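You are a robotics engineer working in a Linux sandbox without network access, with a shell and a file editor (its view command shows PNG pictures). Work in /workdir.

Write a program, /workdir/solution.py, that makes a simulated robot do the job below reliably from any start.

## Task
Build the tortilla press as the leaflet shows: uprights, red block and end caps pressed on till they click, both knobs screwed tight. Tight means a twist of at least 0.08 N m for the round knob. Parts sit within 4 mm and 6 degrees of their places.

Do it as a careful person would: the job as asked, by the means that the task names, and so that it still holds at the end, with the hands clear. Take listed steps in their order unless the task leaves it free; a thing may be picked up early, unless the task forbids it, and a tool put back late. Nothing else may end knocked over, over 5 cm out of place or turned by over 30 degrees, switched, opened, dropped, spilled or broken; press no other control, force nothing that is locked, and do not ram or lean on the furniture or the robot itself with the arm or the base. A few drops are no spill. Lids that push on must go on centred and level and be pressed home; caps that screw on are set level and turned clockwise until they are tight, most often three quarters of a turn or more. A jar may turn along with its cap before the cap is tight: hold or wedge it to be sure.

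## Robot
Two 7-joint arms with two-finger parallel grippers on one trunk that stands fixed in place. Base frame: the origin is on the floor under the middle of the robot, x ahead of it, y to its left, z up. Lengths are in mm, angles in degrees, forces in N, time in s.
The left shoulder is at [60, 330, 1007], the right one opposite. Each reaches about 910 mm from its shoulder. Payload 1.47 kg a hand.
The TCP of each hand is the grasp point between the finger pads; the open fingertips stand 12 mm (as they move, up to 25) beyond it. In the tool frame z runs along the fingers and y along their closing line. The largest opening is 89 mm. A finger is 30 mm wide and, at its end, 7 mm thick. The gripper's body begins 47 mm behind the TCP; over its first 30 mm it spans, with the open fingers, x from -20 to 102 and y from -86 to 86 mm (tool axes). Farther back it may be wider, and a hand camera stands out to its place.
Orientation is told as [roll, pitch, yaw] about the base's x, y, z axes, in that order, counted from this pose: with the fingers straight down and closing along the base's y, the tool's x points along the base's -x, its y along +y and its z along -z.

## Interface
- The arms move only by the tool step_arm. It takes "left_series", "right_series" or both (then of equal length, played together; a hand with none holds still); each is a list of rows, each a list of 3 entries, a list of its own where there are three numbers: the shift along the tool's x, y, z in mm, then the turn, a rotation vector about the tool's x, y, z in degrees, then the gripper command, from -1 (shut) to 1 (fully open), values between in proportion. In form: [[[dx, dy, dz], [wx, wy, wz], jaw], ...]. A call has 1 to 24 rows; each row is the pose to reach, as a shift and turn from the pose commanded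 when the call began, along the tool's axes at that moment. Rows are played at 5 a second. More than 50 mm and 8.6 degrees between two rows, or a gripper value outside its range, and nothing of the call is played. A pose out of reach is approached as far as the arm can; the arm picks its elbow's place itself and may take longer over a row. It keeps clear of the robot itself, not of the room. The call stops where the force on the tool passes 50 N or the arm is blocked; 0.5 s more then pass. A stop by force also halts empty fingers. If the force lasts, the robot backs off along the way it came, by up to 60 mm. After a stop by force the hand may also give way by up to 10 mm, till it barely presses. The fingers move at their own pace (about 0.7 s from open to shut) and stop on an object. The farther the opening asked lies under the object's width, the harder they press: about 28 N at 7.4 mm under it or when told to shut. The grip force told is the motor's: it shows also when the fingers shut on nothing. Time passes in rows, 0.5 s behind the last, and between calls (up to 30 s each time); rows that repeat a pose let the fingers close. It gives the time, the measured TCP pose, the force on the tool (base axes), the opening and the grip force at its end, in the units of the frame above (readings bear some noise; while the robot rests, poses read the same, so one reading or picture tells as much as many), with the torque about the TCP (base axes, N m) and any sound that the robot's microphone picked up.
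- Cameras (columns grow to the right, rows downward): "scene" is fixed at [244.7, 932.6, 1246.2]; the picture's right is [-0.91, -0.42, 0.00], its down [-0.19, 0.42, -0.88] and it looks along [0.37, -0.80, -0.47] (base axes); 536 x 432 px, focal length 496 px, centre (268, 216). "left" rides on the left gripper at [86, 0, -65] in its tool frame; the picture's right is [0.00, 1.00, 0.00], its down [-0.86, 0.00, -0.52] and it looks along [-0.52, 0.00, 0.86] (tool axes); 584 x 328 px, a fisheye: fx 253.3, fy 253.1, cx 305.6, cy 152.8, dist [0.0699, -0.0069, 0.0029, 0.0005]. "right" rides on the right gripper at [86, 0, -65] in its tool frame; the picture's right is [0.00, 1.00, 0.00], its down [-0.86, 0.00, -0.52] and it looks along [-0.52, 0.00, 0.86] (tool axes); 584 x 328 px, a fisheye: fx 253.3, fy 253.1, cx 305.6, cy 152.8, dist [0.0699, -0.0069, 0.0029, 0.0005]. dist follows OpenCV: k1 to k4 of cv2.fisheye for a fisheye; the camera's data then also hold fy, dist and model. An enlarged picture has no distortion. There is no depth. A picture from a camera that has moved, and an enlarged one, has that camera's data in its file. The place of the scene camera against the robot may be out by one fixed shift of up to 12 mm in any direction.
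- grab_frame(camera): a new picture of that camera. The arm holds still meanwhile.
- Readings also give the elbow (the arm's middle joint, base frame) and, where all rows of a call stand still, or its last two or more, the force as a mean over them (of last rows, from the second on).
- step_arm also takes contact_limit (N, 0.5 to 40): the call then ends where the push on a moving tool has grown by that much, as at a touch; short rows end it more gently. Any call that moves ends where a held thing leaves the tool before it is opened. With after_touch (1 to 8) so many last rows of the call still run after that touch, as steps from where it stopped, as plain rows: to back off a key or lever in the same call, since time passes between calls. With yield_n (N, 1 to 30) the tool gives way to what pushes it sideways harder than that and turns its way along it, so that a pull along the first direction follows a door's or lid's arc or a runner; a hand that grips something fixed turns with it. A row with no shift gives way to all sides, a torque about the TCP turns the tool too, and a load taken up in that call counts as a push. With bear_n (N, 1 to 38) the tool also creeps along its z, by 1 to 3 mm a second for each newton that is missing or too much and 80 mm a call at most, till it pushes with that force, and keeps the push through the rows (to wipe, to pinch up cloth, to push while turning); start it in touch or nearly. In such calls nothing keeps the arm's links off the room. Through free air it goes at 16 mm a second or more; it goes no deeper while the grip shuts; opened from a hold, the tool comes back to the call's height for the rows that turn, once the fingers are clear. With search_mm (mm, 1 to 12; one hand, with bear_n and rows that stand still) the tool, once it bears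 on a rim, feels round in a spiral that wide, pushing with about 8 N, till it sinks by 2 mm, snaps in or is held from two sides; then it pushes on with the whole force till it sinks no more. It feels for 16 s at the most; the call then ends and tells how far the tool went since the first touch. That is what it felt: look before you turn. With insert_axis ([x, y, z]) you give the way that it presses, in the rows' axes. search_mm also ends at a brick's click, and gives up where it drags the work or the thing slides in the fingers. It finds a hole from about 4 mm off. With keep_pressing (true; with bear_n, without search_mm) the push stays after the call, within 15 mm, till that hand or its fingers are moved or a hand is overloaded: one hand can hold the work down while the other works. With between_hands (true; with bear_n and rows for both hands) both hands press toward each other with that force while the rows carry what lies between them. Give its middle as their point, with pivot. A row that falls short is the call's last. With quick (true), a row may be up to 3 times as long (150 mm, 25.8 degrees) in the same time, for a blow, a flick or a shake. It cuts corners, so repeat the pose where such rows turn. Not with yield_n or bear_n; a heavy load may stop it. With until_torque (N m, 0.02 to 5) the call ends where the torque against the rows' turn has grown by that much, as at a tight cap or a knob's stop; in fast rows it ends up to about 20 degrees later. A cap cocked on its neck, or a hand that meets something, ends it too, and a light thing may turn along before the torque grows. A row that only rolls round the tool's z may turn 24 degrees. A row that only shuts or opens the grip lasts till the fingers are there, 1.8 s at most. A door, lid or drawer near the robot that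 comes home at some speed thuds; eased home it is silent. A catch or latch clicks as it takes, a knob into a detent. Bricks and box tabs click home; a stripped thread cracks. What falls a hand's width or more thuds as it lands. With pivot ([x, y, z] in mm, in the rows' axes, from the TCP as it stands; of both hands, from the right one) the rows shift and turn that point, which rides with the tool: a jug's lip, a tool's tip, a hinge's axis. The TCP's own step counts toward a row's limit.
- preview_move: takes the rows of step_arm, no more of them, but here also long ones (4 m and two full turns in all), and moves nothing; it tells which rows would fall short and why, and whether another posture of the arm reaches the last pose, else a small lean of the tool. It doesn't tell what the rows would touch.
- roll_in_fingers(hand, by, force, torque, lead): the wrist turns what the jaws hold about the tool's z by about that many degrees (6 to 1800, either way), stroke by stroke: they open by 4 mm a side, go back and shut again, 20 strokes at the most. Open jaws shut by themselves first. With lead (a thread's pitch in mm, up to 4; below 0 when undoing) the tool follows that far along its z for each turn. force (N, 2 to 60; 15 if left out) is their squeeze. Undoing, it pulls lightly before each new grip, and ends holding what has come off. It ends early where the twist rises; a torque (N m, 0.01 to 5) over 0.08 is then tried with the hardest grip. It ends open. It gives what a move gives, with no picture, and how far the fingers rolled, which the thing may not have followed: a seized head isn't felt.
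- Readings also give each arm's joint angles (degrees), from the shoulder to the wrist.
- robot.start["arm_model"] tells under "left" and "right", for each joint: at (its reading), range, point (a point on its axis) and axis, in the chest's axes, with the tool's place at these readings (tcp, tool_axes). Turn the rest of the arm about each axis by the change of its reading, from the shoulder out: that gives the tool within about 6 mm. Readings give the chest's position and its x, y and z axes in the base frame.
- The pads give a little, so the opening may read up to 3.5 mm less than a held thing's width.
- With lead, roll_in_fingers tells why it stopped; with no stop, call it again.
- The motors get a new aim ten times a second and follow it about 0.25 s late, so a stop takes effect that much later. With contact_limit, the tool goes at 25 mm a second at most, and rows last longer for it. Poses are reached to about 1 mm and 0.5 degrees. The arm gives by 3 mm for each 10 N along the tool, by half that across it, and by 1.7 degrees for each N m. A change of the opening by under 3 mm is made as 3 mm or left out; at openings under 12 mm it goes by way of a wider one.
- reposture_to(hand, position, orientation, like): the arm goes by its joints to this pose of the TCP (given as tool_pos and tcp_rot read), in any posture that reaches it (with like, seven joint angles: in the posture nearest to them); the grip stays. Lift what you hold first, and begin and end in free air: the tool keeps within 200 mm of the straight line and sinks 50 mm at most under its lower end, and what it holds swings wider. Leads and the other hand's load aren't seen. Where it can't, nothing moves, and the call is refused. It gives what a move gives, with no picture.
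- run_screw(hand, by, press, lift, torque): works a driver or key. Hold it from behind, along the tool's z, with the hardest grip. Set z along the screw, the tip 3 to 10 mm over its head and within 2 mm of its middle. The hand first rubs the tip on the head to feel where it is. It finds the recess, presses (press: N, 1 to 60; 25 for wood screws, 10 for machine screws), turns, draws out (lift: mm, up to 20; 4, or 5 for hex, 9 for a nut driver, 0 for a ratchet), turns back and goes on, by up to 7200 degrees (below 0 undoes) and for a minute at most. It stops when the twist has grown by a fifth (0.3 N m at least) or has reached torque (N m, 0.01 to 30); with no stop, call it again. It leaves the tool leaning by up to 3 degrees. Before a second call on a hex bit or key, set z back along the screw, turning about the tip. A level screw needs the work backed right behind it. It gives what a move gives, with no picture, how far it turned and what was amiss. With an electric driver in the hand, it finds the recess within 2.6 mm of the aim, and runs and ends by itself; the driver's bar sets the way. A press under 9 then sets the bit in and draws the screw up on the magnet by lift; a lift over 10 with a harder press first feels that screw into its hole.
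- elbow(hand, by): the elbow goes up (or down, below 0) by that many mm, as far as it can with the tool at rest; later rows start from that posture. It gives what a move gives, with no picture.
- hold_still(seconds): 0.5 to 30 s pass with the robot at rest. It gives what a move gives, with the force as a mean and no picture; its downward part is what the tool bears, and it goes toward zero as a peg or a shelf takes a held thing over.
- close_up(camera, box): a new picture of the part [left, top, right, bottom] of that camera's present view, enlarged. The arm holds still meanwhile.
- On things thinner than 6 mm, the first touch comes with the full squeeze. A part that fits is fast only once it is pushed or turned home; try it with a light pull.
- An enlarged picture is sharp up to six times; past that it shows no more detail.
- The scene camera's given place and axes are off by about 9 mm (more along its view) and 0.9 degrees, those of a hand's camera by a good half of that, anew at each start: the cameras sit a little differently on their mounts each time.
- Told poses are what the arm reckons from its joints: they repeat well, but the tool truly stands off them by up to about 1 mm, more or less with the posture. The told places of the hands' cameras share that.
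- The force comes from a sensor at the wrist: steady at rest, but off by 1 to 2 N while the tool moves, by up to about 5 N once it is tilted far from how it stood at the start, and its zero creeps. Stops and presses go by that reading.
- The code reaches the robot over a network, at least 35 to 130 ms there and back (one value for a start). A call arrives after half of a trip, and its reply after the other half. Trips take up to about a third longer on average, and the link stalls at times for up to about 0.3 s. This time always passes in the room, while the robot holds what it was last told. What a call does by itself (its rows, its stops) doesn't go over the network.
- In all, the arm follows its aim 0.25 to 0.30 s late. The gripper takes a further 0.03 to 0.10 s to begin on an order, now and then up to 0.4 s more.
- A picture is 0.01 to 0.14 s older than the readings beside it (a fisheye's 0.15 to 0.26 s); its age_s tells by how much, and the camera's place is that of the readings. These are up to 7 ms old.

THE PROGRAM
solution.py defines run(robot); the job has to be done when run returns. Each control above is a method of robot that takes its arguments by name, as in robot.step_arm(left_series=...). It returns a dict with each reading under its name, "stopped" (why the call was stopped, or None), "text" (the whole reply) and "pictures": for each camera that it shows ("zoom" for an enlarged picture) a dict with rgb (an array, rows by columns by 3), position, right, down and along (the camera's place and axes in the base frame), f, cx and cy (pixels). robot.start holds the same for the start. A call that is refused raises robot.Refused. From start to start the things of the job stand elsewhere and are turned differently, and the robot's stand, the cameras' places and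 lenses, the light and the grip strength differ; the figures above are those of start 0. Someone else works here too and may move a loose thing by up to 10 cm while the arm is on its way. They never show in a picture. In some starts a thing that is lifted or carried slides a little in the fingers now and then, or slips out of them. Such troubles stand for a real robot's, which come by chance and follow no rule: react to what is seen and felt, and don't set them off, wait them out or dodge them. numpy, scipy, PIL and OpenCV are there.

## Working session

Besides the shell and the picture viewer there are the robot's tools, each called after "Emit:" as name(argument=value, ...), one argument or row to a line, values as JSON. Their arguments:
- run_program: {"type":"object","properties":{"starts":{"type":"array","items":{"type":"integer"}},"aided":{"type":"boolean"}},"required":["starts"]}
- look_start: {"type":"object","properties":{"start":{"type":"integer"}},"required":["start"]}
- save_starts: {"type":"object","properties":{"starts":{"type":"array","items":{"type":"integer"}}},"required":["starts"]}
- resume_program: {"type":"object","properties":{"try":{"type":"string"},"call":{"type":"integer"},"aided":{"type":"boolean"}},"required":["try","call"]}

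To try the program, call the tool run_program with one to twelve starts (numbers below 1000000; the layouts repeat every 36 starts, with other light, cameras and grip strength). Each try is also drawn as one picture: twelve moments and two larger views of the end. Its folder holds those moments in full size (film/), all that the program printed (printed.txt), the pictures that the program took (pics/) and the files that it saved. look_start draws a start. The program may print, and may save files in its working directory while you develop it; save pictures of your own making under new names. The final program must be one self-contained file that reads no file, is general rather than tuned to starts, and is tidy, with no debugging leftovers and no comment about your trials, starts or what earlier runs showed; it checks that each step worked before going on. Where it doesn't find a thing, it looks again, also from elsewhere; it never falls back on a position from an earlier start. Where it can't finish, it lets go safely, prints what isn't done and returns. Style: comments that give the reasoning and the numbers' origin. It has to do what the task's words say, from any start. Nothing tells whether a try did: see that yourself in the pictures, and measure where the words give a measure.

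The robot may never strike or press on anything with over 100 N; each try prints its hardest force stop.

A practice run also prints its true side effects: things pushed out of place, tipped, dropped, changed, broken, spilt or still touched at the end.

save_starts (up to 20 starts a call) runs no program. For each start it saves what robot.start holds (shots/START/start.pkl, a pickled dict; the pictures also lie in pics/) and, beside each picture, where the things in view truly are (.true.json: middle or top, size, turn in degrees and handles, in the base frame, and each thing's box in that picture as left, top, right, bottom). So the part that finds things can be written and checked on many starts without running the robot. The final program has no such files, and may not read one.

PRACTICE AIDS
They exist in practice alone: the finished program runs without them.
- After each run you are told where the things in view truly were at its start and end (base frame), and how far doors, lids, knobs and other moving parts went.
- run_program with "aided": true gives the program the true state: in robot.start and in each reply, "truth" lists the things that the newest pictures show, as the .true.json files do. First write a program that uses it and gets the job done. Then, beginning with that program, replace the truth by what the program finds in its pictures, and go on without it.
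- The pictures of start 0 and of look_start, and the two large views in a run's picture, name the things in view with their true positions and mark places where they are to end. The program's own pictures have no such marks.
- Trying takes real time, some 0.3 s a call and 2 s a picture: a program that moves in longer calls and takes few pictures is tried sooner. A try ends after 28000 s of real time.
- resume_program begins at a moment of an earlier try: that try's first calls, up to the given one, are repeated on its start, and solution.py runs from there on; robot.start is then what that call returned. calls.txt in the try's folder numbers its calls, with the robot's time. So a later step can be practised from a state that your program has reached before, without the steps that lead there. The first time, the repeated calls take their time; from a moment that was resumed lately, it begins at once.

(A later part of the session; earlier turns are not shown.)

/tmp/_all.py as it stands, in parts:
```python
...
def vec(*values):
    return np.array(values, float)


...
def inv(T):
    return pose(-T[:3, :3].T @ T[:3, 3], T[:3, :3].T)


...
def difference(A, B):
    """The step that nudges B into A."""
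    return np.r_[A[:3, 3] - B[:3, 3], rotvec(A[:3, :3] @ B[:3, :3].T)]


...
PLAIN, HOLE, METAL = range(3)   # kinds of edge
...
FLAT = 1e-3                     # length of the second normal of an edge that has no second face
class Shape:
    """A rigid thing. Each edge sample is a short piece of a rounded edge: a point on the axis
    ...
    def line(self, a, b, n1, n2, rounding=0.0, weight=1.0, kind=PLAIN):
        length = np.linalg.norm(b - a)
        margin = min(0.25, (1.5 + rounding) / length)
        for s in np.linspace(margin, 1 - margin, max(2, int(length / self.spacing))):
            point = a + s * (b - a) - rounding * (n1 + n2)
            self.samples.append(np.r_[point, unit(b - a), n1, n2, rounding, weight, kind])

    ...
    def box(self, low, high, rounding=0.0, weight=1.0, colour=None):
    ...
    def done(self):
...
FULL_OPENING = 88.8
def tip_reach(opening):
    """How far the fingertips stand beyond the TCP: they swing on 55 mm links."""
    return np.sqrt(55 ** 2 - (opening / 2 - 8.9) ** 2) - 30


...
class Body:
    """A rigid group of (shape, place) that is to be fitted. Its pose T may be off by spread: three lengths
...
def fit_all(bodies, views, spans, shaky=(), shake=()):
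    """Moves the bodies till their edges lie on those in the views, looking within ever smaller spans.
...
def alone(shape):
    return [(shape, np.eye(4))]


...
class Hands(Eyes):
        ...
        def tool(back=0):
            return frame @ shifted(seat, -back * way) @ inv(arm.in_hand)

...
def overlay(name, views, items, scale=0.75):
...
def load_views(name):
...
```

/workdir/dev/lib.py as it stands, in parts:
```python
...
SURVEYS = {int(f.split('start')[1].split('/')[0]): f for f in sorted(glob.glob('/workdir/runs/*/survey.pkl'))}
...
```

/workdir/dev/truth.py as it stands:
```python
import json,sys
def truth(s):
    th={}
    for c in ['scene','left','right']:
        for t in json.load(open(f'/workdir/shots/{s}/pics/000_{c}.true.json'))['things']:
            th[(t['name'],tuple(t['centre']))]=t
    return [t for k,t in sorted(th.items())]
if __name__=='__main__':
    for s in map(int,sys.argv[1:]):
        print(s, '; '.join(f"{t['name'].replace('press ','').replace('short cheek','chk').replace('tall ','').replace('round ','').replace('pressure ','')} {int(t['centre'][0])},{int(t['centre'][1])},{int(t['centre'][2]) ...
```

```bash
cd /workdir && cat src/h_find.py dev/debug.py dev/lib.py dev/build.py dev/ed.py dev/lg dev/st.py
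```

```text
# ----------------------------------------------------------------------------
# Finding things
# ----------------------------------------------------------------------------
CELL = 2.5          # mm; a template is forgiven about one cell
DIRECTIONS = 12     # of edges
SURE, LIKELY = 0.7, 0.5     # from near by, right poses are judged 0.75 to 0.95, wrong ones mostly under 0.65


class Chart:
    """What some pictures show of an area, as maps from above: edges by direction, and colours.
    There is a layer of maps for each height; on the right one all pictures agree."""

    def __init__(self, views, low, high, level):
        self.views, self.low, self.level, self.layers = views, vec(*low[:2]), level, {}
        self.size = tuple(np.ceil((vec(*high[:2]) - self.low) / CELL).astype(int))
        self.stacks = [self.flatten(view) for view in views]

    def flatten(self, view):
        """A picture's maps on the chart's own level; the last map tells where the picture shows anything."""
        fine = (2 * self.size[0], 2 * self.size[1])
        corners = np.float32([(0, 0), (100, 0), (100, 100), (0, 100)]) + np.float32(fine) / 2
        places = np.c_[self.low + (corners - 0.5) * CELL / 2, np.full(4, self.level)]
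        q = apply(inv(view.camera), places)
        H = cv2.getPerspectiveTransform(corners, np.float32(q[:, :2] / q[:, 2:] * view.focal + view.centre))

        def warp(image):
            return cv2.warpPerspective(image, H, fine, flags=cv2.INTER_LINEAR | cv2.WARP_INVERSE_MAP)

        shown = np.zeros(view.rgb.shape[:2], np.float32)
        shown[2:-2, 2:-2] = 1
        for corners in apply(view.tool, view.hands[0][0].corners).reshape(-1, 8, 3)[:-1]:
            cv2.fillConvexPoly(shown, cv2.convexHull(np.int32(view.project(corners))), 0)
        shown = cv2.erode(warp(shown), np.ones((7, 7), np.uint8))
        image = cv2.GaussianBlur(warp(view.blurred(1)), (0, 0), 0.7)
        slopes = [cv2.Sobel(image, -1, *order) / (8 * image + 160) for order in ((1, 0), (0, 1))]
        maps = []
        for a in np.radians(np.arange(DIRECTIONS) * 180 / DIRECTIONS):
            across = contrast(np.cos(a) * slopes[1] - np.sin(a) * slopes[0])
            along = contrast(np.cos(a) * slopes[0] + np.sin(a) * slopes[1])
            edge = np.maximum(across - 2 * along, 0)
            maps.append(cv2.GaussianBlur(cv2.dilate(edge ** 2 / (edge ** 2 + 0.035 ** 2), np.ones((3, 3), np.uint8)), (0, 0), 1))
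        for k, name in enumerate(COLOURS):
            colour = warp(np.float32(view.colours[..., k]) / 255)
            maps.append(cv2.dilate(colour, np.ones((3, 3), np.uint8)) if name in ("steel", "hole") else colour)
        return np.dstack([cv2.resize(m * shown, self.size, interpolation=cv2.INTER_AREA) for m in maps + [1]])

    def layer(self, z):
        """Seen from one eye, each other level is the chart's own, scaled about the point under the eye."""
        z = 4 * round(z / 4)
        if z not in self.layers:
            total = 0
            for view, stack in zip(self.views, self.stacks):
                eye = view.camera[:3, 3]
                scale = (eye[2] - self.level) / max(eye[2] - z, 30)
                M = np.c_[scale * np.eye(2), (1 - scale) * ((eye[:2] - self.low) / CELL - 0.5)]
                total = total + cv2.warpAffine(stack, M, self.size, flags=cv2.INTER_LINEAR | cv2.WARP_INVERSE_MAP)
            # What no picture shows counts as a little evidence, so that a half hidden thing is still tried.
            maps = (total[..., :-1] + 0.03) / (total[..., -1:] + 0.1)
            self.layers[z] = np.ascontiguousarray(255 * maps.transpose(2, 0, 1), np.uint8)
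        return self.layers[z]

    def match(self, members, T):
        """For each cell, how well a group of shapes, posed as T but shifted there, agrees with the maps."""
        body, eye = Body(members, T, np.ones(6)), vec(0, 0, 1e5)
        points, along, weight = body.edges(eye)[:3]
        along = along @ T[:3, :3].T
        channels = np.round(np.degrees(np.arctan2(along[:, 1], along[:, 0])) * DIRECTIONS / 180).astype(int) % DIRECTIONS
        every = len(points) // 70 + 1
        marks = [(points[::every], channels[::every], 0.6 * weight[::every] / weight[::every].sum())]
        spots = body.spots(eye)[::len(members) // 3 + 1]
        marks += [(spots[:, :3], DIRECTIONS + spots[:, 3].astype(int), 0.4 * spots[:, 4] / spots[:, 4].sum())]
        total = np.zeros(self.size[::-1], np.uint16)
        width, height = self.size
        for points, channels, weights in marks:
            points = apply(T, points)
            for (i, j), z, channel, w in zip(np.round(points[:, :2] / CELL).astype(int), points[:, 2], channels, weights):
                if abs(i) < width and abs(j) < height:
                    part = self.layer(z)[channel, max(j, 0):height + min(j, 0), max(i, 0):width + min(i, 0)]
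                    total[max(-j, 0):height - max(j, 0), max(-i, 0):width - max(i, 0)] += part * np.uint16(round(200 * w))
        return total / np.float32(200 * 255)

    def guesses(self, shape, up, floors, count, yaws=(0, 360), members=None):
        """The best few poses of a shape with a given side up, on any of the floors. It may be one of a group's members."""
        span = 360 / len(shape.twins) if abs(up[2]) > 0.99 else 360
        step = min(15, np.degrees(1.8 * CELL / shape.radius))
        poses = [resting(shape, up, yaw, vec(0, 0, floor)) for floor in floors
                 for yaw in np.arange(yaws[0], min(yaws[1], yaws[0] + span), step)]
        best, which = np.zeros(self.size[::-1], np.float32), np.zeros(self.size[::-1], int)
        for k, T in enumerate(poses):
            score = self.match(members or alone(shape), T)
            which[score > best] = k
            best = np.maximum(best, score)
        found = []
        for _ in range(count):
            j, i = np.unravel_index(best.argmax(), best.shape)
            found.append((best[j, i], shifted(poses[which[j, i]], np.r_[self.low + CELL * vec(i + 0.5, j + 0.5), 0])))
            cv2.circle(best, (int(i), int(j)), int(np.clip(0.5 * shape.radius, 10, 30) / CELL), 0, -1)
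        return found


def colour_share(shape, T, views, screens):
    """How well the pictures show the shape's colours on it, and its own colour nowhere just outside it; 0 to 1."""
    on, off = [], []
    for view in views:
        eye = apply(inv(T), view.camera[:3, 3])

        def seen(points, colours, weights):
            shown = view.shows(apply(T, points), 2, screens)
            u, v = np.round(view.project(apply(T, points[shown]))).astype(int).T
            return np.c_[view.colours[v, u, colours[shown].astype(int)] / 255, weights[shown]]

        spots = shape.seen_spots(eye)
        on.append(seen(spots[:, :3], spots[:, 3], spots[:, 4]))
        points, along = shape.edges(eye)[:2]
        across = 3 * unit(np.cross(along, eye - points))
        beside = np.r_[points + across, points - across]
        beside = beside[~shape.hides(2 * beside - eye, eye, 2)]
        off.append(seen(beside, np.full(len(beside), COLOURS.index(shape.colour)), np.ones(len(beside))))
    on, off = (rows[:, 0] @ rows[:, 1] / max(rows[:, 1].sum(), 1) for rows in map(np.concatenate, (on, off)))
    return on - off * (shape.colour in ("brown", "red", "black", "yellow"))


def judge(bench, thing, T, views, spread=(5, 5, 4, 8, 8, 6), spans=(6, 3, 1.5)):
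    """Fits the thing from the guess T. Returns how good the result is, up to 1, and the pose."""
    shape, screens = thing.shape, bench.screens([thing], apply(T, thing.shape.middle))
    edges, T = fit(alone(shape), T, views, spread, spans, screens)
    quality = 0.7 * edges + 0.3 * colour_share(shape, T, views, screens)
    if shape.holds and not engaged(shape, inv(bench.press) @ T):
        # It can neither float nor lie inside something else. The boards' frames are hollow, so they may be entered.
        outline = apply(T, np.r_[shape.corners, shape.samples[::2, :3], shape.core])
        sunk = -bench.room(outline, [thing] + bench.every(*FLAT_THINGS)).min()
        quality -= 0.06 * (max(sunk - 2.5, 0) + max(bench.room(outline, [thing]).min() - 4, 0))
        # A part that no picture shows whole is easily made up of other things' edges.
        quality -= 0.3 * (1 - np.any([view.shows(outline) for view in views], 0).mean())
    return quality, T


def engaged(shape, T, seats=None):
    """Whether a part at T in the press frame is at one of its seats, or well on its way into it."""
    low, high = (-shape.corners[:, 2].max() + 3, 3) if shape in (LONG_PIN, SHORT_PIN) else (-3, ENTRY[shape] - 2)
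    return any(np.linalg.norm(local[:2, 3]) < 4 + 0.05 * shape.radius and low < local[2, 3] < high and angle(local[:3, 2], Z) < 10
               and min(gap(local, twin)[1] for twin in shape.twins) < (50 if shape in (LONG_PIN, SHORT_PIN, CAP) else 15)
               for local in (inv(seat) @ T for seat in seats or SEATS[shape]))


def variants(shape, T):
    """Poses that look much like T from above: propped up on an edge or a frame, or slid along its length."""
    middle = apply(T, shape.middle)
    long = T[:3, np.argmax(np.ptp(shape.corners, axis=0))]
    long = unit(long * (1, 1, 0)) if abs(long[2]) < 0.7 else T[:3, 0]
    turns = [turn(long, roll) for roll in (-28, -14, 14, 28)] + [turn(np.cross(Z, long), pitch) for pitch in (-8, 8)]
    if shape.radius > 100:
        turns = [turn(long, roll) for roll in (-18, -6, 6, 18)] + [turn(np.cross(Z, long), pitch) for pitch in (-4, 4)]
    return [pose(middle, R) @ pose(-middle) @ T for R in turns] + [shifted(T, by * long) for by in (-10, 10)]


def settle(bench, thing, T, views):
    """Judges a guess and its variants, and returns the best."""
    middle = apply(T, thing.shape.middle)
    views = sorted((view for view in views if view.shows(apply(T, thing.shape.samples[:, :3])).mean() > 0.15),
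                   key=lambda view: np.linalg.norm(view.camera[:3, 3] - middle) / view.focal ** 0.3)[:4]
    if not views:
        return 0.0, T
    best = judge(bench, thing, T, views)
    if thing.shape.holds and best[0] > 0.35:
        for _ in range(2):
            middle = apply(best[1], thing.shape.middle)
            flipped = pose(middle, turn(Z, 180)) @ pose(-middle) @ best[1]
            tries = [flipped] + variants(thing.shape, best[1])
            better = best_of(judge(bench, thing, guess, views) for guess in tries)
            if better[0] < best[0] + 0.01:
                break
            best = better
    return best


def candidates(bench, chart, thing, count, floors, yaws=(0, 360)):
    """Judged poses for a thing in the chart, the best first; enough of them to hold count things."""
    shape = thing.shape
    guesses = [guess for up in [*shape.rests, *shape.perches] for guess in chart.guesses(shape, up, floors, count + 2, yaws)]
    guesses.sort(key=lambda guess: -guess[0])
    results = [settle(bench, thing, T, chart.views) for score, T in guesses[:4 * count + 4] if score > 0.65 * guesses[0][0]]
    log("search", shape.name, [(round(float(g[0]), 2), round(float(r[0]), 2)) for g, r in zip(guesses, results)])  # DEBUG
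    return sorted(results, key=lambda result: -result[0])


def search(bench, chart, shape, count, floors):
    """Adds up to count things of a shape that the chart shows to the bench."""
    found = []
    for quality, T in candidates(bench, chart, Thing(shape, None), count, floors):
        apart = all(shape.distance(apply(inv(other.T) @ T, shape.core)).min() > 1 for other in found)
        phantom = any(kind is shape and np.linalg.norm(apply(T, shape.middle) - place) < 15 for kind, place in bench.phantoms)
        if quality > LIKELY and len(found) < count and apart and not phantom:
            found.append(Thing(shape, T))
            found[-1].quality = quality  # DEBUG
    bench.things += found


def find_furniture(bench, chart):
    """Adds the leaflet and the two boards to the bench. All three face the robot."""
    def options(shape):
        results = candidates(bench, chart, Thing(shape, None), 1, [bench.table], (-30, 30))
        return [(quality, [Thing(shape, T)]) for quality, T in results if quality > 0.35] + [(0, [])]

    # The boards differ only in their fittings, so they are told apart as a pair.
    pairs = [(q + r, a + b) for (q, a), (r, b) in itertools.product(options(PLATE_BOARD), options(LEVER_BOARD))
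             if not (a and b and gap(a[0].T, b[0].T)[0] < 230)]
    bench.things += best_of(pairs)[1] + options(LEAFLET)[0][1]


def find_clutter(bench, chart):
    """Marks the gloves and cloths that lie about, by their strong colours."""
    maps = chart.layer(bench.table + 40)
    gaudy = cv2.blur(np.maximum(*(maps[DIRECTIONS + COLOURS.index(name)] for name in ("gaudy", "red"))), (12, 12))
    spots = np.array([(*(chart.low + CELL * 12 * vec(i, j)), bench.table) for j, i in np.argwhere(gaudy[::12, ::12] > 110)]).reshape(-1, 3)
    bench.things += [Thing(CLUTTER, pose(spot)) for spot in spots[bench.room(spots + 10 * Z, table=False) > 35]]


def base_in(view):
    """The judged pose of the base in a picture. Its white disc, 136 mm across, tells how far below it lies."""
    r, _, b = view.blurred(1).transpose(2, 0, 1) + 1
    eye, best = view.camera[:3, 3], (0.0, None)
    tried = []
    for limit in np.arange(0.1, 0.45, 0.04):    # the camera's cast is not known yet
        mask = cv2.morphologyEx(np.uint8(((r - b) / r < limit) & (r > 70)), cv2.MORPH_OPEN, np.ones((5, 5), np.uint8))
        for outline in cv2.findContours(mask, cv2.RETR_LIST, cv2.CHAIN_APPROX_NONE)[0]:
            rays = np.c_[(outline[:, 0] - view.centre) / view.focal, np.ones(len(outline))] @ view.camera[:3, :3].T
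            if len(outline) < 120 or rays[:, 2].max() > -0.2:
                continue
            rim = rays[:, :2] / -rays[:, 2:]    # on a level 1 mm under the camera
            centre, radius = cv2.minEnclosingCircle(np.float32(rim))
            middle = eye + 68 / radius * vec(*centre, -1)
            round_share = (np.linalg.norm(rim - centre, axis=1) > 0.93 * radius).mean()
            if round_share > 0.5 and 150 < 68 / radius < 700 and all(np.linalg.norm(middle - other) > 15 for other in tried):
                tried.append(middle)
                poses = [pose(middle, turn(Z, yaw)) for yaw in range(0, 180, 4)]
                T = best_of(fit(alone(BASE), T, [view], (3, 3, 8, 0.1, 0.1, 3), (7, 3)) for T in poses)[1]
                ends = [T, T @ pose(rotation=turn(Z, 180))]
                best = best_of([best] + [fit(alone(BASE), T, [view], (3, 3, 8, 1, 1, 2), (5, 2.5)) for T in ends])
    return best


# ---- development aids (not part of the final program) ----
import pickle, time, traceback, os
CALLS = [0]
def fmt(x):
    if isinstance(x, np.ndarray): return "[" + " ".join(f"{v:.1f}".replace("-0.0", "0").replace(".0", "") for v in x.ravel()) + "]"
    if isinstance(x, (tuple, list)): return "(" + " ".join(map(fmt, x)) + ")"
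    return f"{x:.2f}" if isinstance(x, (float, np.floating)) else str(x)
def log(*a):
    with open("log.txt", "a") as f: f.write(" ".join(map(fmt, a)) + "\n")
def pp(T):
    return fmt(T[:3, 3]) + fmt(Rotation.from_matrix(T[:3, :3]).as_euler("xyz", degrees=True))
def trace_call(link, name, args, reply):
    CALLS[0] += 1
    extra = [l for l in reply["text"].split("\n") if not l.startswith(("left_", "right_", "chest", "t:", "left joints", "right joints"))]
    s = f"#{CALLS[0]} t={link.last['t']} {name} " + str({k: (len(v) if k.endswith('series') else np.round(v, 2).tolist() if isinstance(v, (list, float)) else v) for k, v in args.items()})
    if name not in ("close_up", "hold_still", "preview_move"):
        for h in ("left", "right"):
            if h + "_series" in args or args.get("hand") == h:
                s += f" {h[0]} p={reply[h+'_tool_pos']} r={reply[h+'_tcp_rot']} F={reply[h+'_contact_force']} M={reply[h+'_torque']} o={reply[h+'_opening']} g={reply[h+'_finger_force']} q={np.round(reply[h+'_joint angles']).astype(int).tolist()}"
    if name == "close_up":
        side = args["camera"]
        with open("views.txt", "a") as f: f.write(f"{CALLS[0]} {side} {link.last[side + '_opening']}\n")
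        extra = []
    with open("calls_log.txt", "a") as f: f.write(s + (" || " + " | ".join(extra) if extra else "") + "\n")
    if reply.get("truth"): link.truth = reply["truth"]
def overlay(name, views, items, scale=0.75):
    from PIL import Image
    ims = []
    for v in views:
        im = np.ascontiguousarray(v.rgb.copy())
        for shape, T in items:
            P = apply(T, shape.edges(apply(inv(T), v.camera[:3, 3]))[0])
            P = P[v.shows(P, 0, [(s, t) for s, t in items if t is not T])]
            for u in v.project(P): cv2.circle(im, (int(u[0] * 16), int(u[1] * 16)), 14, (0, 255, 255), -1, cv2.LINE_AA, 4)
        ims.append(cv2.resize(im, None, fx=scale, fy=scale, interpolation=cv2.INTER_AREA))
    Image.fromarray(np.hstack(ims)).save(name if "/" in name else f"ov_{CALLS[0]:03d}_{name.replace(' ', '_')}.jpg", quality=88)
NAMES = {"press base": "BASE", "press plate": "PLATE", "press lever": "LEVER", "long pin": "LONG_PIN", "short pin": "SHORT_PIN", "short cheek": "CHEEK", "tall post": "POST",
         "pressure block": "BLOCK", "red end cap": "CAP", "round knob": "KNOB", "press plate board": "PLATE_BOARD", "press lever board": "LEVER_BOARD"}
def truth_pose(t):
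    """rough pose from a truth entry (direction of any tilt is unknown)"""
    if t["name"] not in NAMES: return None
    shape = globals()[NAMES[t["name"]]]; c = vec(*t["centre"]); R = turn(Z, t["yaw"])
    if shape in (PLATE_BOARD, LEVER_BOARD): return shape, pose(c, turn(Z, t["yaw"] + 90))
    if shape in (CHEEK, POST, KNOB, LONG_PIN, SHORT_PIN, CAP): R = R @ turn(X, t["tilt"])
    if shape in (LONG_PIN, SHORT_PIN, CAP): R = turn(Z, t["yaw"] + 90) @ turn(Y, 90)
    return shape, pose(c - R @ shape.middle, R)
def bench_from_truth(things):
    bench = Bench(); bench.table = 740.0
    for t in things:
        r = truth_pose(t)
        if r: bench.things.append(Thing(*r))
    base = bench.every(BASE)[0]; base.seat = np.eye(4)
    left = bench.every(PLATE_BOARD)[0]
    if not bench.every(LEVER_BOARD):
        pin = bench.every(LONG_PIN)[0]; R = turn(Z, heading(pin.T[:3, 2]))
        bench.things.append(Thing(LEVER_BOARD, pose(np.r_[(pin.middle - R @ vec(9, 88, 0))[:2], 750], R)))
    lane = np.mean([b.T[1, 3] for b in bench.every(PLATE_BOARD, LEVER_BOARD)])
    bench.things.append(Thing(LEAFLET, pose((base.T[0, 3] + 237, lane, 740), turn(Y, 27))))
    return bench
def checkpoint(link, bench, name):
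    ids = {id(v): k for k, v in globals().items() if isinstance(v, Shape)}
    state = dict(table=bench.table, things=[(ids[id(t.shape)], t.T.tolist(), None if t.seat is None else t.seat.tolist()) for t in bench.things],
                 arms=[(a.mount_error.tolist(), a.asked_opening, bench.things.index(a.held) if a.held else None, None if a.in_hand is None else a.in_hand.tolist(), a.width, a.white.tolist()) for a in link.arms], sure=[t.sure for t in bench.things], calls=CALLS[0])
    import json
    json.dump(state, open(f"cp_{CALLS[0]:04d}_{name.replace(' ', '_')}.json", "w"))
    log("== checkpoint", CALLS[0], name, "t =", link.last["t"])
RESUME = None
class Enough(BaseException): pass
TROUBLES = [0, 6]
def stop_on_trouble():
    TROUBLES[0] += 1
    if TROUBLES[0] >= TROUBLES[1]: raise Enough()
def start_up(robot):
    """link and bench, from the truth or from an embedded checkpoint"""
    if RESUME is None:
        link = Link(robot); return link, None
    state, extra = RESUME
    robot.start.setdefault("pictures", {})
    for side in ("left", "right"): robot.start["pictures"][side] = dict(extra["lens"], rgb=np.zeros((328, 584, 3)))
    robot.start["arm_model"] = extra["arm_model"]
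    link = Link(robot); bench = Bench(); bench.table = state["table"]; CALLS[0] = state["calls"]
    for name, T, seat in state["things"]:
        t = Thing(globals()[name], np.array(T)); t.seat = None if seat is None else np.array(seat); bench.things.append(t)
    for t, s in zip(bench.things, state["sure"]): t.sure = s
    for a, (m, o, h, ih, w, white) in zip(link.arms, state["arms"]):
        a.white = np.float32(white)
        a.mount_error, a.asked_opening, a.width = np.array(m), o, w
        a.held, a.in_hand = (None if h is None else bench.things[h]), (None if ih is None else np.array(ih))
        if a.held: a.held.T = a.pose @ a.in_hand
    return link, bench
def all_truth(robot, link):
    """truth of everything, after moving both hands to see the whole table"""
    seen = {}
    def add(ts):
        for t in ts or []: seen[(t["name"], tuple(t["centre"]))] = t
    add(robot.start.get("truth"))
    return list(seen.values())
def save_views(name, views, **more):
    rows = [dict(side=v.arm.side, told=v.told, tool=v.tool, focal=v.focal, centre=v.centre, opening=v.opening, png=cv2.imencode(".png", v.rgb)[1].tobytes(),
                 mount=v.arm.mount_error, white=v.arm.white) for v in views]
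    pickle.dump(dict(views=rows, **more), open(name, "wb"))
def load_views(name):
    d = pickle.load(open(name, "rb")); views = []
    class A: pass
    for r in d["views"]:
        a = A(); a.side, a.mount_error, a.pose, a.opening, a.held = r["side"], r["mount"], r["tool"], r["opening"], None
        a.other = A(); a.other.opening, a.other.pose = 88, pose((0, 0, 3000))
        R = r["told"][:3, :3]
        views.append(View(dict(right=R[:, 0], down=R[:, 1], along=R[:, 2], position=r["told"][:3, 3], f=r["focal"], cx=r["centre"][0] + .5, cy=r["centre"][1] + .5,
                               rgb=cv2.imdecode(np.frombuffer(r["png"], np.uint8), 1)), a))
        a.white = r.get("white", np.float32([1.07, 1.02, 0.91]))
    if "white" not in d["views"][0] and len(views) == 17:
        for k in (1, 9):
            w = np.median([sample(v.blurred(3), v.project(d['press'][None, :3, 3])[None])[0, 0] for v in views[k:k + 4]], 0)
            for v in views[k:k + 8]: v.arm.white = w / w.mean()
    return views, d
def resumed(builder, steps):
    if RESUME is None: return builder, steps
    link, bench = start_up(builder.link.robot)
    builder = Builder(link, bench); builder.centre = bench.press[:3, 3]
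    steps = list(builder.steps())
    return builder, steps[len(bench.mounted) + (len(bench.mounted) > 1 or abs(wrap(heading(bench.press[:3, 0]) + 90)) < 9):]
def prepare_start(robot):
    if RESUME is not None:
        extra = RESUME[1]
        robot.start.setdefault("pictures", {})
        for side in ("left", "right"): robot.start["pictures"][side] = dict(extra["lens"], rgb=np.zeros((328, 584, 3)))
        robot.start["arm_model"] = extra["arm_model"]
_run = run
def run(robot):
    prepare_start(robot)
    try: _run(robot)
    except Enough: log("enough troubles")
import sys, glob, pickle, time, os
os.environ.setdefault("OPENBLAS_NUM_THREADS", "1")
sys.path.insert(0, '/workdir/dev')
from truth import truth
_text = "".join(open(f).read() for f in sorted(glob.glob('/workdir/src/*.py'))) + open('/workdir/dev/debug.py').read()
open('/tmp/_all.py', 'w').write(_text)
exec(compile(_text, '/tmp/_all.py', 'exec'))
SURVEYS = {int(f.split('start')[1].split('/')[0]): f for f in sorted(glob.glob('/workdir/runs/*/survey.pkl'))}
def log(*a): print(" ".join(map(fmt, a)))
def offline(cp):
    """link and bench from a checkpoint file, with both hands far away"""
    import json
    global RESUME
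    class F: pass
    r = F(); r.start = pickle.load(open('/workdir/shots/0/start.pkl', 'rb'))
    for s, y in (("left", 470), ("right", -470)): r.start[s + "_tool_pos"] = [300, y * 2, 1030]
    RESUME = (json.load(open(cp)), dict(lens={k: r.start['pictures']['left'][k] for k in ("f", "fy", "cx", "cy", "dist")}, arm_model=r.start['arm_model']))
    return start_up(r)
def run_views(folder, calls=None):
    """{call: View} for the close-ups of a run, with the mounts of its last checkpoint"""
    import json
    cp = json.load(open(sorted(glob.glob(folder + '/cp_*.json'))[-1])); out = {}
    rows = [l.split() for l in open(folder + '/views.txt')]; files = sorted(glob.glob(folder + '/pics/*zoom*.png'))
    class A: pass
    for (call, side, opening), f in zip(rows, files):
        if calls is not None and int(call) not in calls: continue
        j = json.load(open(f[:-4] + '.json')); a = A(); st = cp['arms'][side == 'right']
        j = j.get('camera', j) if isinstance(j.get('camera'), dict) else j
        told = pose(j['position'], Rotation.from_matrix(np.array([j['right'], j['down'], j['along']]).T).as_matrix())
        a.side, a.mount_error, a.pose, a.opening, a.held, a.white = side, np.array(st[0]), told @ inv(CAMERA_MOUNT), float(opening), None, np.float32(st[5])
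        a.other = A(); a.other.opening, a.other.pose = 88, pose((0, 0, 3000))
        out[int(call)] = View(dict(j, rgb=cv2.imread(f)[..., ::-1].copy()), a)
    return out
"""build.py [final | extra files... [checkpoint.json]]: concatenates src/*.py into solution.py"""
import sys, glob, json
args = sys.argv[1:]
text = "".join(open(f).read() for f in sorted(glob.glob('/workdir/src/*.py')))
if args[:1] == ['final']:
    text = "".join(l for l in text.splitlines(True) if not l.rstrip().endswith('# DEBUG'))
else:
    text += open('/workdir/dev/debug.py').read() + "".join("\n\n" + open(f).read() for f in args if f.endswith('.py'))
    for f in args:
        if f.endswith('.json'):
            extra = dict(lens=dict(f=253.3, fy=253.1, cx=305.6, cy=152.8, dist=[0.0699, -0.0069, 0.0029, 0.0005]),
                         arm_model=__import__('pickle').load(open('/workdir/shots/0/start.pkl', 'rb'))['arm_model'])
            text += f"\nRESUME = ({json.load(open(f))!r}, {extra!r})\n"
open('/workdir/solution.py', 'w').write(text)
compile(text, 'solution.py', 'exec')
print(len(text.splitlines()), 'lines')
def sub(f, a, b, cnt=1):
    f = f if '/' in f else __import__('glob').glob(f'/workdir/src/{f}*.py')[0]
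    s = open(f).read(); assert a in s, (f, a); open(f, 'w').write(s.replace(a, b, cnt))
def between(f, a, b, new):
    """replace from the start of a up to (not including) b; b=None: to the end"""
    f = f if '/' in f else __import__('glob').glob(f'/workdir/src/{f}*.py')[0]
    s = open(f).read(); i = s.index(a); j = len(s) if b is None else s.index(b, i + 1); open(f, 'w').write(s[:i] + new + s[j:])
#!/bin/bash
# lg RUN START [N]: tail of the log
grep -v "^search [a-z ]* *[[(]\|^ *[~^]*$" /workdir/runs/$1_start$2/log.txt | sed 's/np.float64//g; s/\([0-9]\.[0-9][0-9]\)[0-9]*/\1/g; s/  */ /g' | tail -${3:-20} | cut -c1-${4:-190}
import sys
from PIL import Image
# st.py maxwidth files... : packs pictures into rows -> /tmp/m.jpg
W = int(sys.argv[1]); ims = [Image.open(f).convert("RGB") for f in sys.argv[2:]]
x = y = h = 0; pos = []
for i in ims:
    if x and x + i.width > W: x, y, h = 0, y + h, 0
    pos.append((x, y)); x += i.width; h = max(h, i.height)
M = Image.new("RGB", (max(p[0] + i.width for p, i in zip(pos, ims)), y + h))
for p, i in zip(pos, ims): M.paste(i, p)
M.save("/tmp/m.jpg", quality=90)
```

```bash
cd /workdir && for s in 2 3 6 8 10 11; do echo "== $s"; grep -h "bear\|TROUBLE\|checkpoint" runs/026_start$s/log.txt | cut -c1-120 | head -34; done
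```

```text
== 2
== checkpoint 72 finding the kit t = 79.90
== checkpoint 90 setting the base straight t = 133.90
== checkpoint 125 taken cheek t = 190.30
   bear 14 [2 -0.3 1 0 -0.4 0.1] [-2.6 3.1 14] 0
   bear 26 [2.2 -0.4 0.9 0 -0.3 0.1] [-9.4 6.5 25.6] 0
   bear 38 [2.2 -0.4 0.9 0 -0.3 0.1] [-16.2 9.6 38.4] 0
TROUBLE the first cheek the cheek did not click
   bear 14 [1 -0.4 -0.8 0 -0.3 0.2] [-3.6 2.8 13.4] 1
== checkpoint 184 the first cheek t = 282.30
== checkpoint 233 taken cheek t = 357.10
   bear 14 [1.1 0.8 -0.9 0.1 -0.2 0] [-4.8 -4.2 15.1] 1
== checkpoint 262 the second cheek t = 398.80
== checkpoint 306 taken post t = 461.40
   feel in stopped in row 3 (right hand): it sank and bears again, or is held from two sides; the commanded pose is now 
== checkpoint 333 the first post t = 507.00
== checkpoint 345 taken post t = 521.90
   feel in stopped in row 3 (right hand): it sank and bears again, or is held from two sides; the commanded pose is now 
== checkpoint 376 the second post t = 585.20
== checkpoint 405 taken plate t = 619.80
TROUBLE the plate the right camera cannot get a view
== checkpoint 415 taken plate t = 641.70
TROUBLE the plate the right camera cannot get a view
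== checkpoint 464 taken plate t = 712.60
TROUBLE the plate the plate slipped out of the fingers
== checkpoint 494 taken plate t = 747.70
TROUBLE the plate the plate does not lie straight
TROUBLE the plate the plate does not lie straight
== 3
== checkpoint 83 finding the kit t = 99.40
== checkpoint 99 setting the base straight t = 155.10
== checkpoint 166 taken cheek t = 258.10
   bear 14 [1.3 -0.3 -0.7 0 -0.2 0] [-3.4 2 13.1] 1
== checkpoint 199 the first cheek t = 312.70
== checkpoint 250 taken cheek t = 392.60
   feel in stopped in row 3 (left hand): it sank and bears again, or is held from two sides; the commanded pose is now t
   bear 14 [2.2 -0.4 0.3 -0.1 -0.7 0.5] [-1.1 1.4 14.1] 0
   bear 26 [2.3 -0.4 0.3 0 -0.7 0.5] [-7.1 3.3 25.6] 0
   bear 38 [2.3 -0.4 0.2 0 -0.7 0.5] [-13.5 5.7 38.9] 0
TROUBLE the second cheek the cheek did not click
   bear 14 [2 0 0.3 0 -0.4 -0.1] [-0.7 1.3 13.5] 0
   bear 26 [2.2 0 0.2 0 -0.3 -0.1] [-7.3 3.7 26.9] 0
   bear 38 [2.2 0 0.1 0 -0.3 -0.1] [-12.8 5.6 38.3] 0
== checkpoint 311 the second cheek t = 487.10
== checkpoint 346 taken post t = 542.00
   feel in stopped in row 3 (right hand): it sank and bears again, or is held from two sides; the commanded pose is now 
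== checkpoint 373 the first post t = 589.80
== checkpoint 385 taken post t = 605.90
   bear 14 [1.2 0.7 -0.9 0 -0.2 -0.3] [-4.5 -3.8 15.1] 1
== checkpoint 416 the second post t = 652.80
== checkpoint 441 taken plate t = 684.20
TROUBLE the plate the plate does not go between the uprights
== checkpoint 471 taken plate t = 724.70
TROUBLE the plate the plate does not go between the uprights
== checkpoint 537 taken plate t = 813.20
TROUBLE the plate the plate does not go between the uprights
== checkpoint 570 taken plate t = 860.30
TROUBLE the plate the plate does not go between the uprights
TROUBLE the plate a plate is nowhere to be seen
== 6
== checkpoint 72 finding the kit t = 77.90
== checkpoint 88 setting the base straight t = 131.30
== checkpoint 121 taken cheek t = 179.00
   bear 14 [0.7 -0.3 -0.5 0.1 -0.2 0] [-5.3 4 15] 1
== checkpoint 153 the first cheek t = 224.00
== checkpoint 169 taken cheek t = 245.20
TROUBLE the second cheek the left hand finds no way to its place
== checkpoint 190 taken cheek t = 275.20
   bear 14 [0.8 0 -0.6 -0.1 -0.3 0.1] [-4.9 3.8 14.6] 1
== checkpoint 222 the second cheek t = 319.30
== checkpoint 265 taken post t = 389.70
   bear 14 [1 0.4 -0.7 -0.2 -0.2 0.2] [-4.1 -1.3 14.7] 1
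== checkpoint 296 the first post t = 443.30
== checkpoint 342 taken post t = 531.50
   bear 14 [1.4 0.2 -0.5 0 -0.3 0.3] [-4.1 -1 15.7] 1
== checkpoint 374 the second post t = 586.30
TROUBLE the plate slipped out of the fingers
== checkpoint 423 taken plate t = 647.80
TROUBLE the plate the plate does not lie straight
TROUBLE the plate the plate does not lie straight
TROUBLE the plate the plate does not lie straight
TROUBLE the plate the plate does not lie straight
TROUBLE the plate the plate does not lie straight
== 8
== checkpoint 74 finding the kit t = 83.00
== checkpoint 105 setting the base straight t = 166.30
== checkpoint 142 taken cheek t = 217.30
   bear 14 [0.5 -0.8 1.1 -0.1 -0.6 0.2] [-2.2 1 13.3] 0
   bear 26 [0.3 -0.6 0.1 0 -0.6 0.2] [-7.6 7.3 26.2] 1
== checkpoint 169 the first cheek t = 258.50
TROUBLE the fingers met something on the way to the cheek
== checkpoint 311 taken cheek t = 475.00
   feel in stopped in row 3 (left hand): it sank and bears again, or is held from two sides; the commanded pose is now t
   bear 14 [1.9 -0.6 1.2 -0.2 -0.5 0.4] [-3.7 1.9 14.2] 0
   bear 26 [2 -0.6 1.1 -0.2 -0.5 0.4] [-9.7 5.1 26.4] 0
   bear 38 [2 -0.7 1 -0.2 -0.5 0.4] [-15.6 8.4 38.9] 0
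TROUBLE the second cheek the cheek did not click
   bear 14 [2 -0.6 1.2 0 -0.3 -0.1] [-3.6 1.4 14] 0
   bear 26 [2 -0.6 1.2 0 -0.3 -0.1] [-9.5 4.6 26.1] 0
   bear 38 [2 -0.6 1.1 0 -0.2 -0.1] [-15.6 7.9 38.5] 0
TROUBLE the second cheek the cheek did not click
   bear 14 [1.9 -0.5 1.3 -0.1 -0.1 -0.2] [-3.6 1.6 13.8] 0
   bear 26 [1.9 -0.5 1.3 -0.1 -0.1 -0.2] [-9.8 4.4 26.3] 0
   bear 38 [2 -0.5 1.2 -0.1 0 -0.2] [-15.8 7.6 38.5] 0
TROUBLE the second cheek the cheek did not click
   bear 14 [1.5 -0.4 0.2 0 -0.2 -0.2] [-3.8 1.3 12.6] 1
== checkpoint 391 the second cheek t = 597.10
TROUBLE the first post the left camera cannot get a view
TROUBLE the first post the left camera cannot get a view
TROUBLE the first post the left camera cannot get a view
== 10
== checkpoint 74 finding the kit t = 86.10
== checkpoint 90 setting the base straight t = 141.50
== checkpoint 123 taken cheek t = 191.20
   bear 14 [2.4 -0.4 0.9 0.2 -0.6 -0.1] [-3.5 2.1 14.5] 0
   bear 26 [2.4 -0.4 0.8 0.2 -0.5 -0.1] [-9.9 4.4 26.1] 0
   bear 38 [2.4 -0.5 0.8 0.3 -0.5 -0.1] [-15.9 7 37.7] 0
TROUBLE the first cheek the cheek did not click
   bear 14 [1.3 0.2 0.2 -0.1 -0.3 0] [-3.8 1.4 13.8] 1
== checkpoint 182 the first cheek t = 280.90
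== checkpoint 228 taken cheek t = 364.10
   bear 14 [1.4 0.5 2.1 0.1 -0.1 0.2] [-3.2 -3.9 14.3] 1
== checkpoint 266 the second cheek t = 425.00
== checkpoint 333 taken post t = 556.60
   bear 14 [2.5 0.6 2.7 -0.1 -0.5 0] [-1 -0.3 12.7] 0
   bear 26 [1.7 -0.1 1.9 0 -0.4 0] [-9 -4.7 26.8] 1
== checkpoint 368 the first post t = 610.10
== checkpoint 411 taken post t = 694.70
   bear 14 [1.1 0.4 2 0.2 -0.1 0.5] [-4.4 -1.9 13.6] 1
== checkpoint 443 the second post t = 745.00
== checkpoint 471 taken plate t = 781.00
TROUBLE the plate the plate does not lie straight
TROUBLE the plate the plate does not lie straight
TROUBLE the plate the plate does not lie straight
TROUBLE the plate the plate does not lie straight
TROUBLE the plate the plate does not lie straight
== 11
== checkpoint 76 finding the kit t = 91.50
== checkpoint 126 setting the base straight t = 208.30
== checkpoint 155 taken cheek t = 255.70
   bear 14 [2.4 -0.3 0.9 0 -1 0] [-2.2 2.5 13.3] 0
   bear 26 [2.4 -0.3 0.9 0 -1 0] [-9 7 26.6] 0
   bear 38 [2.5 -0.3 0.8 0 -1 0] [-15.1 11.2 38.6] 0
TROUBLE the first cheek the cheek did not click
   bear 14 [1.9 -0.2 1.2 0.1 -0.1 0.1] [-3.1 3.1 14.9] 0
   bear 26 [1.9 -0.2 1.2 0.1 -0.1 0.1] [-9.3 6.9 27.1] 0
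   bear 38 [1.9 -0.2 1.1 0.1 0 0.1] [-15.3 11 39.3] 0
== checkpoint 216 the first cheek t = 347.40
== checkpoint 255 taken cheek t = 421.60
   bear 14 [1.8 -0.5 1.1 0.1 -0.4 0.1] [-2.6 3.8 14.6] 0
   bear 26 [1.6 -0.2 0.3 0 -0.4 0.2] [-7.7 7.5 26.3] 1
== checkpoint 286 the second cheek t = 470.20
== checkpoint 328 taken post t = 538.90
   bear 14 [1 0 -2.4 -0.1 0 -0.5] [-4.6 -0.7 14.6] 1
== checkpoint 359 the first post t = 597.50
== checkpoint 375 taken post t = 642.60
   bear 14 [3.5 0.4 -0.9 -0.1 -0.2 0] [-0.5 -0.7 14.2] 0
   bear 26 [3.6 0.4 -1 -0.1 -0.2 0] [-6.7 -1.6 26.1] 0
   bear 38 [3.6 0.6 -1.1 -0.2 -0.2 0] [-12.2 -3 37] 0
TROUBLE the second post the post did not click
   bear 14 [3.2 0.2 -2.3 0 -0.4 -0.1] [-1 -0.6 13.7] 0
   bear 26 [3.4 0.3 -2.3 0 -0.5 -0.1] [-6.5 -2.7 26.5] 0
   bear 38 [3.4 0.3 -2.4 0 -0.4 -0.1] [-13.8 -3.6 37.8] 0
TROUBLE the second post the post did not click
   bear 14 [3.4 -0.3 -1.5 -0.1 -0.6 0] [-0.8 -0.3 13.8] 0
   bear 26 [3.7 -0.2 -1.6 -0.1 -0.6 0] [-6.7 -2.8 26.3] 0
   bear 38 [3.7 -0.2 -1.7 -0.1 -0.6 0] [-12.2 -4.3 37.3] 0
TROUBLE the second post the post did not click
   bear 14 [3.5 0.6 -1.6 0 -0.5 0] [-0.3 -1.5 13.5] 0
   bear 26 [3.6 0.6 -1.7 -0.1 -0.6 0] [-7.1 -3.3 27.9] 0
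   bear 38 [3.7 0.7 -1.7 -0.1 -0.6 0] [-12.8 -4.4 39.2] 0
```

```bash
cd /workdir && for s in 10 3; do echo "== $s"; awk '/the second post t/{f=1} f' runs/026_start$s/log.txt | grep -v "^search" | cut -c1-150 | head -26; done
```

```text
== 10
== checkpoint 443 the second post t = 745.00
unwind left [-8 -29.9 -13.9 133.6 -6.9 75.5 101.6] False
unwind left [8.2 3.6 -4.4 124.2 -16.1 43.3 -120.2] False
inspect plate 2 0.71 [624.1 363.4 749.5][0 -0.2 0.9] (1.00 0.67)
plan plate left 2.20 [613 363.2 795.9][-180 -0.2 0.9] 60.00 True
  flat 0.84 0.86 [0.1 -0.1 -0.3 -0.2 0.5 0]
  pick fit 0.84 [-0.2 -1.2 -0.3 -0.1 0.3 0.1]
  grip 44.10 44 [-0.3 0.3 -0.5 0.1 0.3 0.3]
== checkpoint 471 taken plate t = 781.00
  watch 0.59 [473.8 -33.5 933.8][-180 30 -120] [1.1 0.3 0.5 0.2 0.5 0.3]
  slid 0.67 0.67 [0.7 -0.8 0.8 -0.4 0.2 0]
  compare [1.8 0.9 0.8 -0.3 0.4 -0.1] 0.72 host [-0.7 0.2 -1.3 -0.1 0.1 -0.1] 0.75 cam [0.5 -1.7 -0.9 0.1 0.1 0]
  slid 0.71 0.71 [0.6 -1.5 0.8 -0.6 1.1 -0.1]
  compare [2.6 0.8 -0.1 0 0.3 -0.1] 0.68 host [-0.3 1.2 -0.5 -0.1 -0.2 -0.2] 0.80 cam [0 -1.1 -1.9 0.1 0.2 0.1]
   advance 36 [0.8 0 35.9] [0.1 0.2 -0.1] [0 0.2 0.1] False
   advance 33 [0.2 -0.4 33] [0 -0.2 -0.2] [-0.1 0.6 -0.1] False
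   advance 30 [0.2 0 29.8] [0 -0.2 0.4] [0.1 0.2 -0.2] False
   advance 27 [0 -0.3 26.9] [0.1 0.3 -0.1] [-0.6 0.3 -0.1] False
   advance 16 [0 -0.2 16.4] [0.1 -0.2 0.1] [-0.6 0.7 -0.3] False
   advance 6 [0.1 -0.3 5.5] [0.1 -0.2 0] [-0.4 0.6 0.1] False
   advance 2.50 [-0.1 -0.1 3.5] [0.1 -0.1 0.2] [-2.2 0.5 0.9] False
   advance -3 [-0.3 0.5 1.5] [-0.1 0.2 0.2] [-0.7 0 0.8] True
unwind left [5 19.4 32.1 97.2 -11.1 66.5 -125.1] False
  press [-0.5 -0.5 0.1 0.1 0.2 0] 0.76 1
  measure plate 0.73 [-3.1 1.1 1][-0.1 -0.3 0.1] 0.73
  errors [-3.2 0.9 0.4 -3.2 1.4 1.3]
== 3
== checkpoint 416 the second post t = 652.80
inspect plate 2 0.75 [628.7 509.3 750.8][-4.2 2.9 35] (0.88 0.44)
plan plate left 2.21 [619.7 507.1 797.5][175.8 2.9 35] 60.00 True
travel: short (0.98 0.29) [-142 -32.1 112.3 103.2 36.3 70.5 -6.2]
unwind left [-142 -32.1 112.3 103.2 36.3 70.5 -6.2] False
  flat 0.60 0.83 [0.2 -2.7 0.5 -4.8 0.2 0.3]
  pick fit 0.83 [0.1 -0.2 0.2 0.2 0.2 0]
  grip 43.90 44 [-1 -0.6 -0.2 0 0 -0.2]
== checkpoint 441 taken plate t = 684.20
  watch 0.60 [465.8 25.5 936.3][-180 30 -120] [1.1 0.3 0.5 0.2 0.5 0.3]
  slid 0.65 0.65 [-0.3 4.3 2.3 -1.7 -0.8 -1.7]
  compare [1.3 0.5 -0.4 -0.5 0.6 -0.2] 0.67 host [0 0.2 -1.1 -0.1 0.1 -0.1] 0.71 cam [-0.5 -0.8 -0.8 0.1 0.1 -0.2]
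  slid 0.67 0.67 [0.5 0 0.2 1 0.4 0]
  compare [0 0.8 0.3 -0.6 -0.8 0.1] 0.73 host [0 1.8 -0.7 -0.1 -0.2 -0.4] 0.77 cam [0.1 -0.2 -1.4 0.1 0.1 0.1]
   advance 36 [0.6 0.6 36.5] [0.8 0.3 -0.1] [0.1 -0.3 0.5] False
   advance 33 [0.4 0.3 32.4] [0.4 0 -0.1] [0 -0.4 0.3] False
   advance 30 [0.5 0.5 31.5] [0.6 0.2 -0.1] [0.4 -0.6 2.2] False
TROUBLE the plate the plate does not go between the uprights
unwind right [2.4 -31.8 -21.7 133 -11.4 77.1 126.2] False
  press [0.7 0.3 0.6 0 -0.1 -0.1] 0.83 1
== checkpoint 471 taken plate t = 724.70
  watch 0.93 [466.6 25.8 936.9][-180 30 -120] [1.1 0.3 0.5 0.2 0.5 0.3]
  slid 0.66 0.67 [-0.2 3.9 2.5 -2.2 -1.4 -1.8]
  compare [0.5 -0.1 -0.5 0 0.7 -0.2] 0.72 host [-1.1 0.5 -1.1 -0.1 0 0] 0.69 cam [0.3 -0.6 -0.6 0 0.1 0]
  slid 0.67 0.67 [0.5 -0.6 1 0.5 -0.3 0]
  compare [-0.2 0.1 -0.2 0.1 -0.4 0] 0.73 host [-0.6 1.5 -1.2 -0.1 -0.2 -0.2] 0.77 cam [0.1 0.1 -1.4 0.1 0.1 0]
```

```bash
cd /workdir && ls runs/026_start10/ov_4[6-9]* runs/026_start10/ov_5[01]* ; python3 dev/st.py 900 $(ls runs/026_start10/ov_4[7-9]*compare_plate* | tail -1) $(ls runs/026_start10/ov_*measure* | sed -n '2p')
```

```text
runs/026_start10/ov_467_pick_plate.jpg
runs/026_start10/ov_480_compare_plate.jpg
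runs/026_start10/ov_485_compare_plate.jpg
runs/026_start10/ov_509_measure.jpg
runs/026_start10/ov_514_measure.jpg
```

View /tmp/m.jpg

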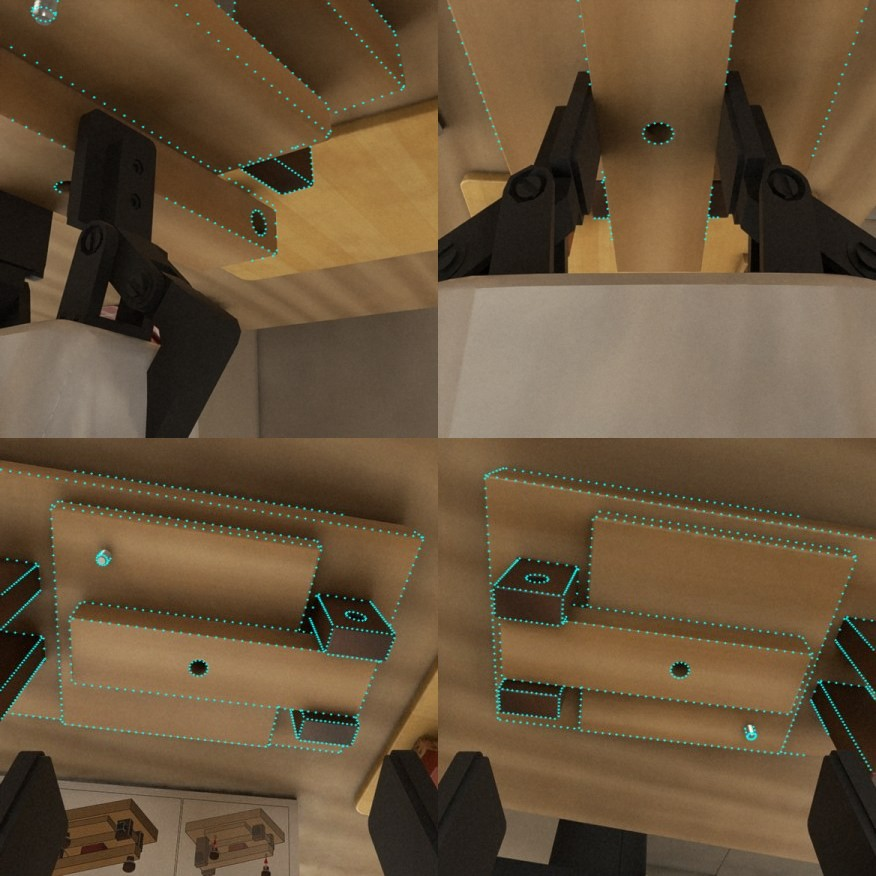

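```bash
cd /workdir && cat > dev/t_fing.py <<'E'
exec(open('/workdir/dev/lib.py').read())
def make_tips(dx=0,dy=0,dz=0):
    s, half, tip = Shape("fingertips", 1.5), FULL_OPENING / 2+dy, tip_reach(FULL_OPENING)+dz
    for side in (-1, 1):
        s.line(vec(-10, side * half, tip), vec(10, side * half, tip), -side * Y, -FLAT * Z, kind=HOLE)
        s.line(vec(-15+dx, side * half, tip - 5), vec(-15+dx, side * half, tip - 22), -side * Y, FLAT * X, kind=HOLE)
    s.box((0,0,0),(1,1,1),weight=0)
    return s.done()
if __name__ == "__main__":
    T = make_tips(); ims=[]; res=[]
    for n,f in SURVEYS.items():
        views,d = load_views(f)
        for k in (5,13):
            out=[]
            for v in views[k:k+4]:
                v.hands=[]
                b = Body(alone(T), v.tool, (3,3,3,.01,.5,.01), axes=v.tool[:3,:3]); b.prior=b.prior
                fit_all([b],[v],(4,2,1))
                out.append(np.r_[difference(inv(v.tool)@b.T,np.eye(4))[:3], b.score])
            out=np.array(out); print(n,v.arm.side,np.round(np.median(out,0),2),np.round(out.std(0),2), round(v.focal)); res.append(np.median(out,0))
    res=np.array(res); print(res.mean(0),res.std(0))
    overlay('/tmp/m.jpg',[v],[(T,b.T)],1.5)
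E
python3 dev/t_fing.py
```

```text
0 left [ 1.13  0.52 -1.45  0.96] [0.55 0.18 0.14 0.06] 421
0 right [ 1.4  -0.44 -3.18  0.97] [0.18 0.17 0.09 0.03] 429
1 left [ 0.26  0.56 -2.88  0.92] [0.09 0.09 0.22 0.09] 372
1 right [ 0.    0.07 -3.7   0.85] [0.   0.57 0.96 0.19] 377
12 left [ 0.66  1.43 -2.43  0.99] [0.75 0.47 0.56 0.16] 375
12 right [ 1.08  0.18 -2.52  0.99] [0.08 0.07 0.13 0.11] 388
13 left [ 0.69  0.02 -1.11  0.93] [0.26 0.12 0.1  0.05] 374
13 right [ 0.79  0.33 -2.94  0.89] [0.2  0.17 0.15 0.14] 384
14 left [ 0.    0.63 -1.14  0.99] [0.   0.16 0.13 0.1 ] 370
14 right [ 0.06 -0.08 -2.85  0.81] [1.   0.72 1.07 0.18] 381
15 left [ 1.32  0.94 -2.39  0.95] [0.31 0.05 0.06 0.07] 396
15 right [ 1.23 -0.13 -1.78  0.99] [0.23 0.21 0.03 0.13] 416
18 left [ 1.43  0.07 -2.7   0.97] [0.17 0.2  0.07 0.12] 382
18 right [ 1.24  0.11 -3.74  0.99] [0.08 0.12 0.1  0.07] 373
21 left [-0.1  -0.53 -2.33  0.94] [0.09 0.02 0.18 0.07] 374
21 right [ 0.    0.07 -3.17  0.96] [0.01 0.13 0.17 0.08] 376
23 left [ 0.72  0.36 -2.22  0.97] [0.74 0.18 0.15 0.16] 414
23 right [ 1.33 -0.29 -1.83  0.97] [0.11 0.12 0.12 0.06] 403
5 left [ 0.    0.75 -1.66  0.95] [0.   0.05 0.16 0.07] 377
5 right [ 0.98 -0.51 -3.16  0.83] [0.6  0.06 0.23 0.13] 386
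7 left [ 0.74 -0.09 -1.6   0.98] [0.16 0.12 0.22 0.1 ] 380
7 right [ 1.16  0.03 -2.15  0.99] [0.05 0.09 0.09 0.08] 375
9 left [ 0.95 -0.39 -1.75  0.96] [0.07 0.1  0.14 0.1 ] 383
9 right [ 0.   -0.39 -3.04  0.99] [0.   0.14 0.22 0.09] 366
[ 0.71150317  0.13355596 -2.40452567  0.9475366 ] [0.52976753 0.47897512 0.7380198  0.05118261]
```

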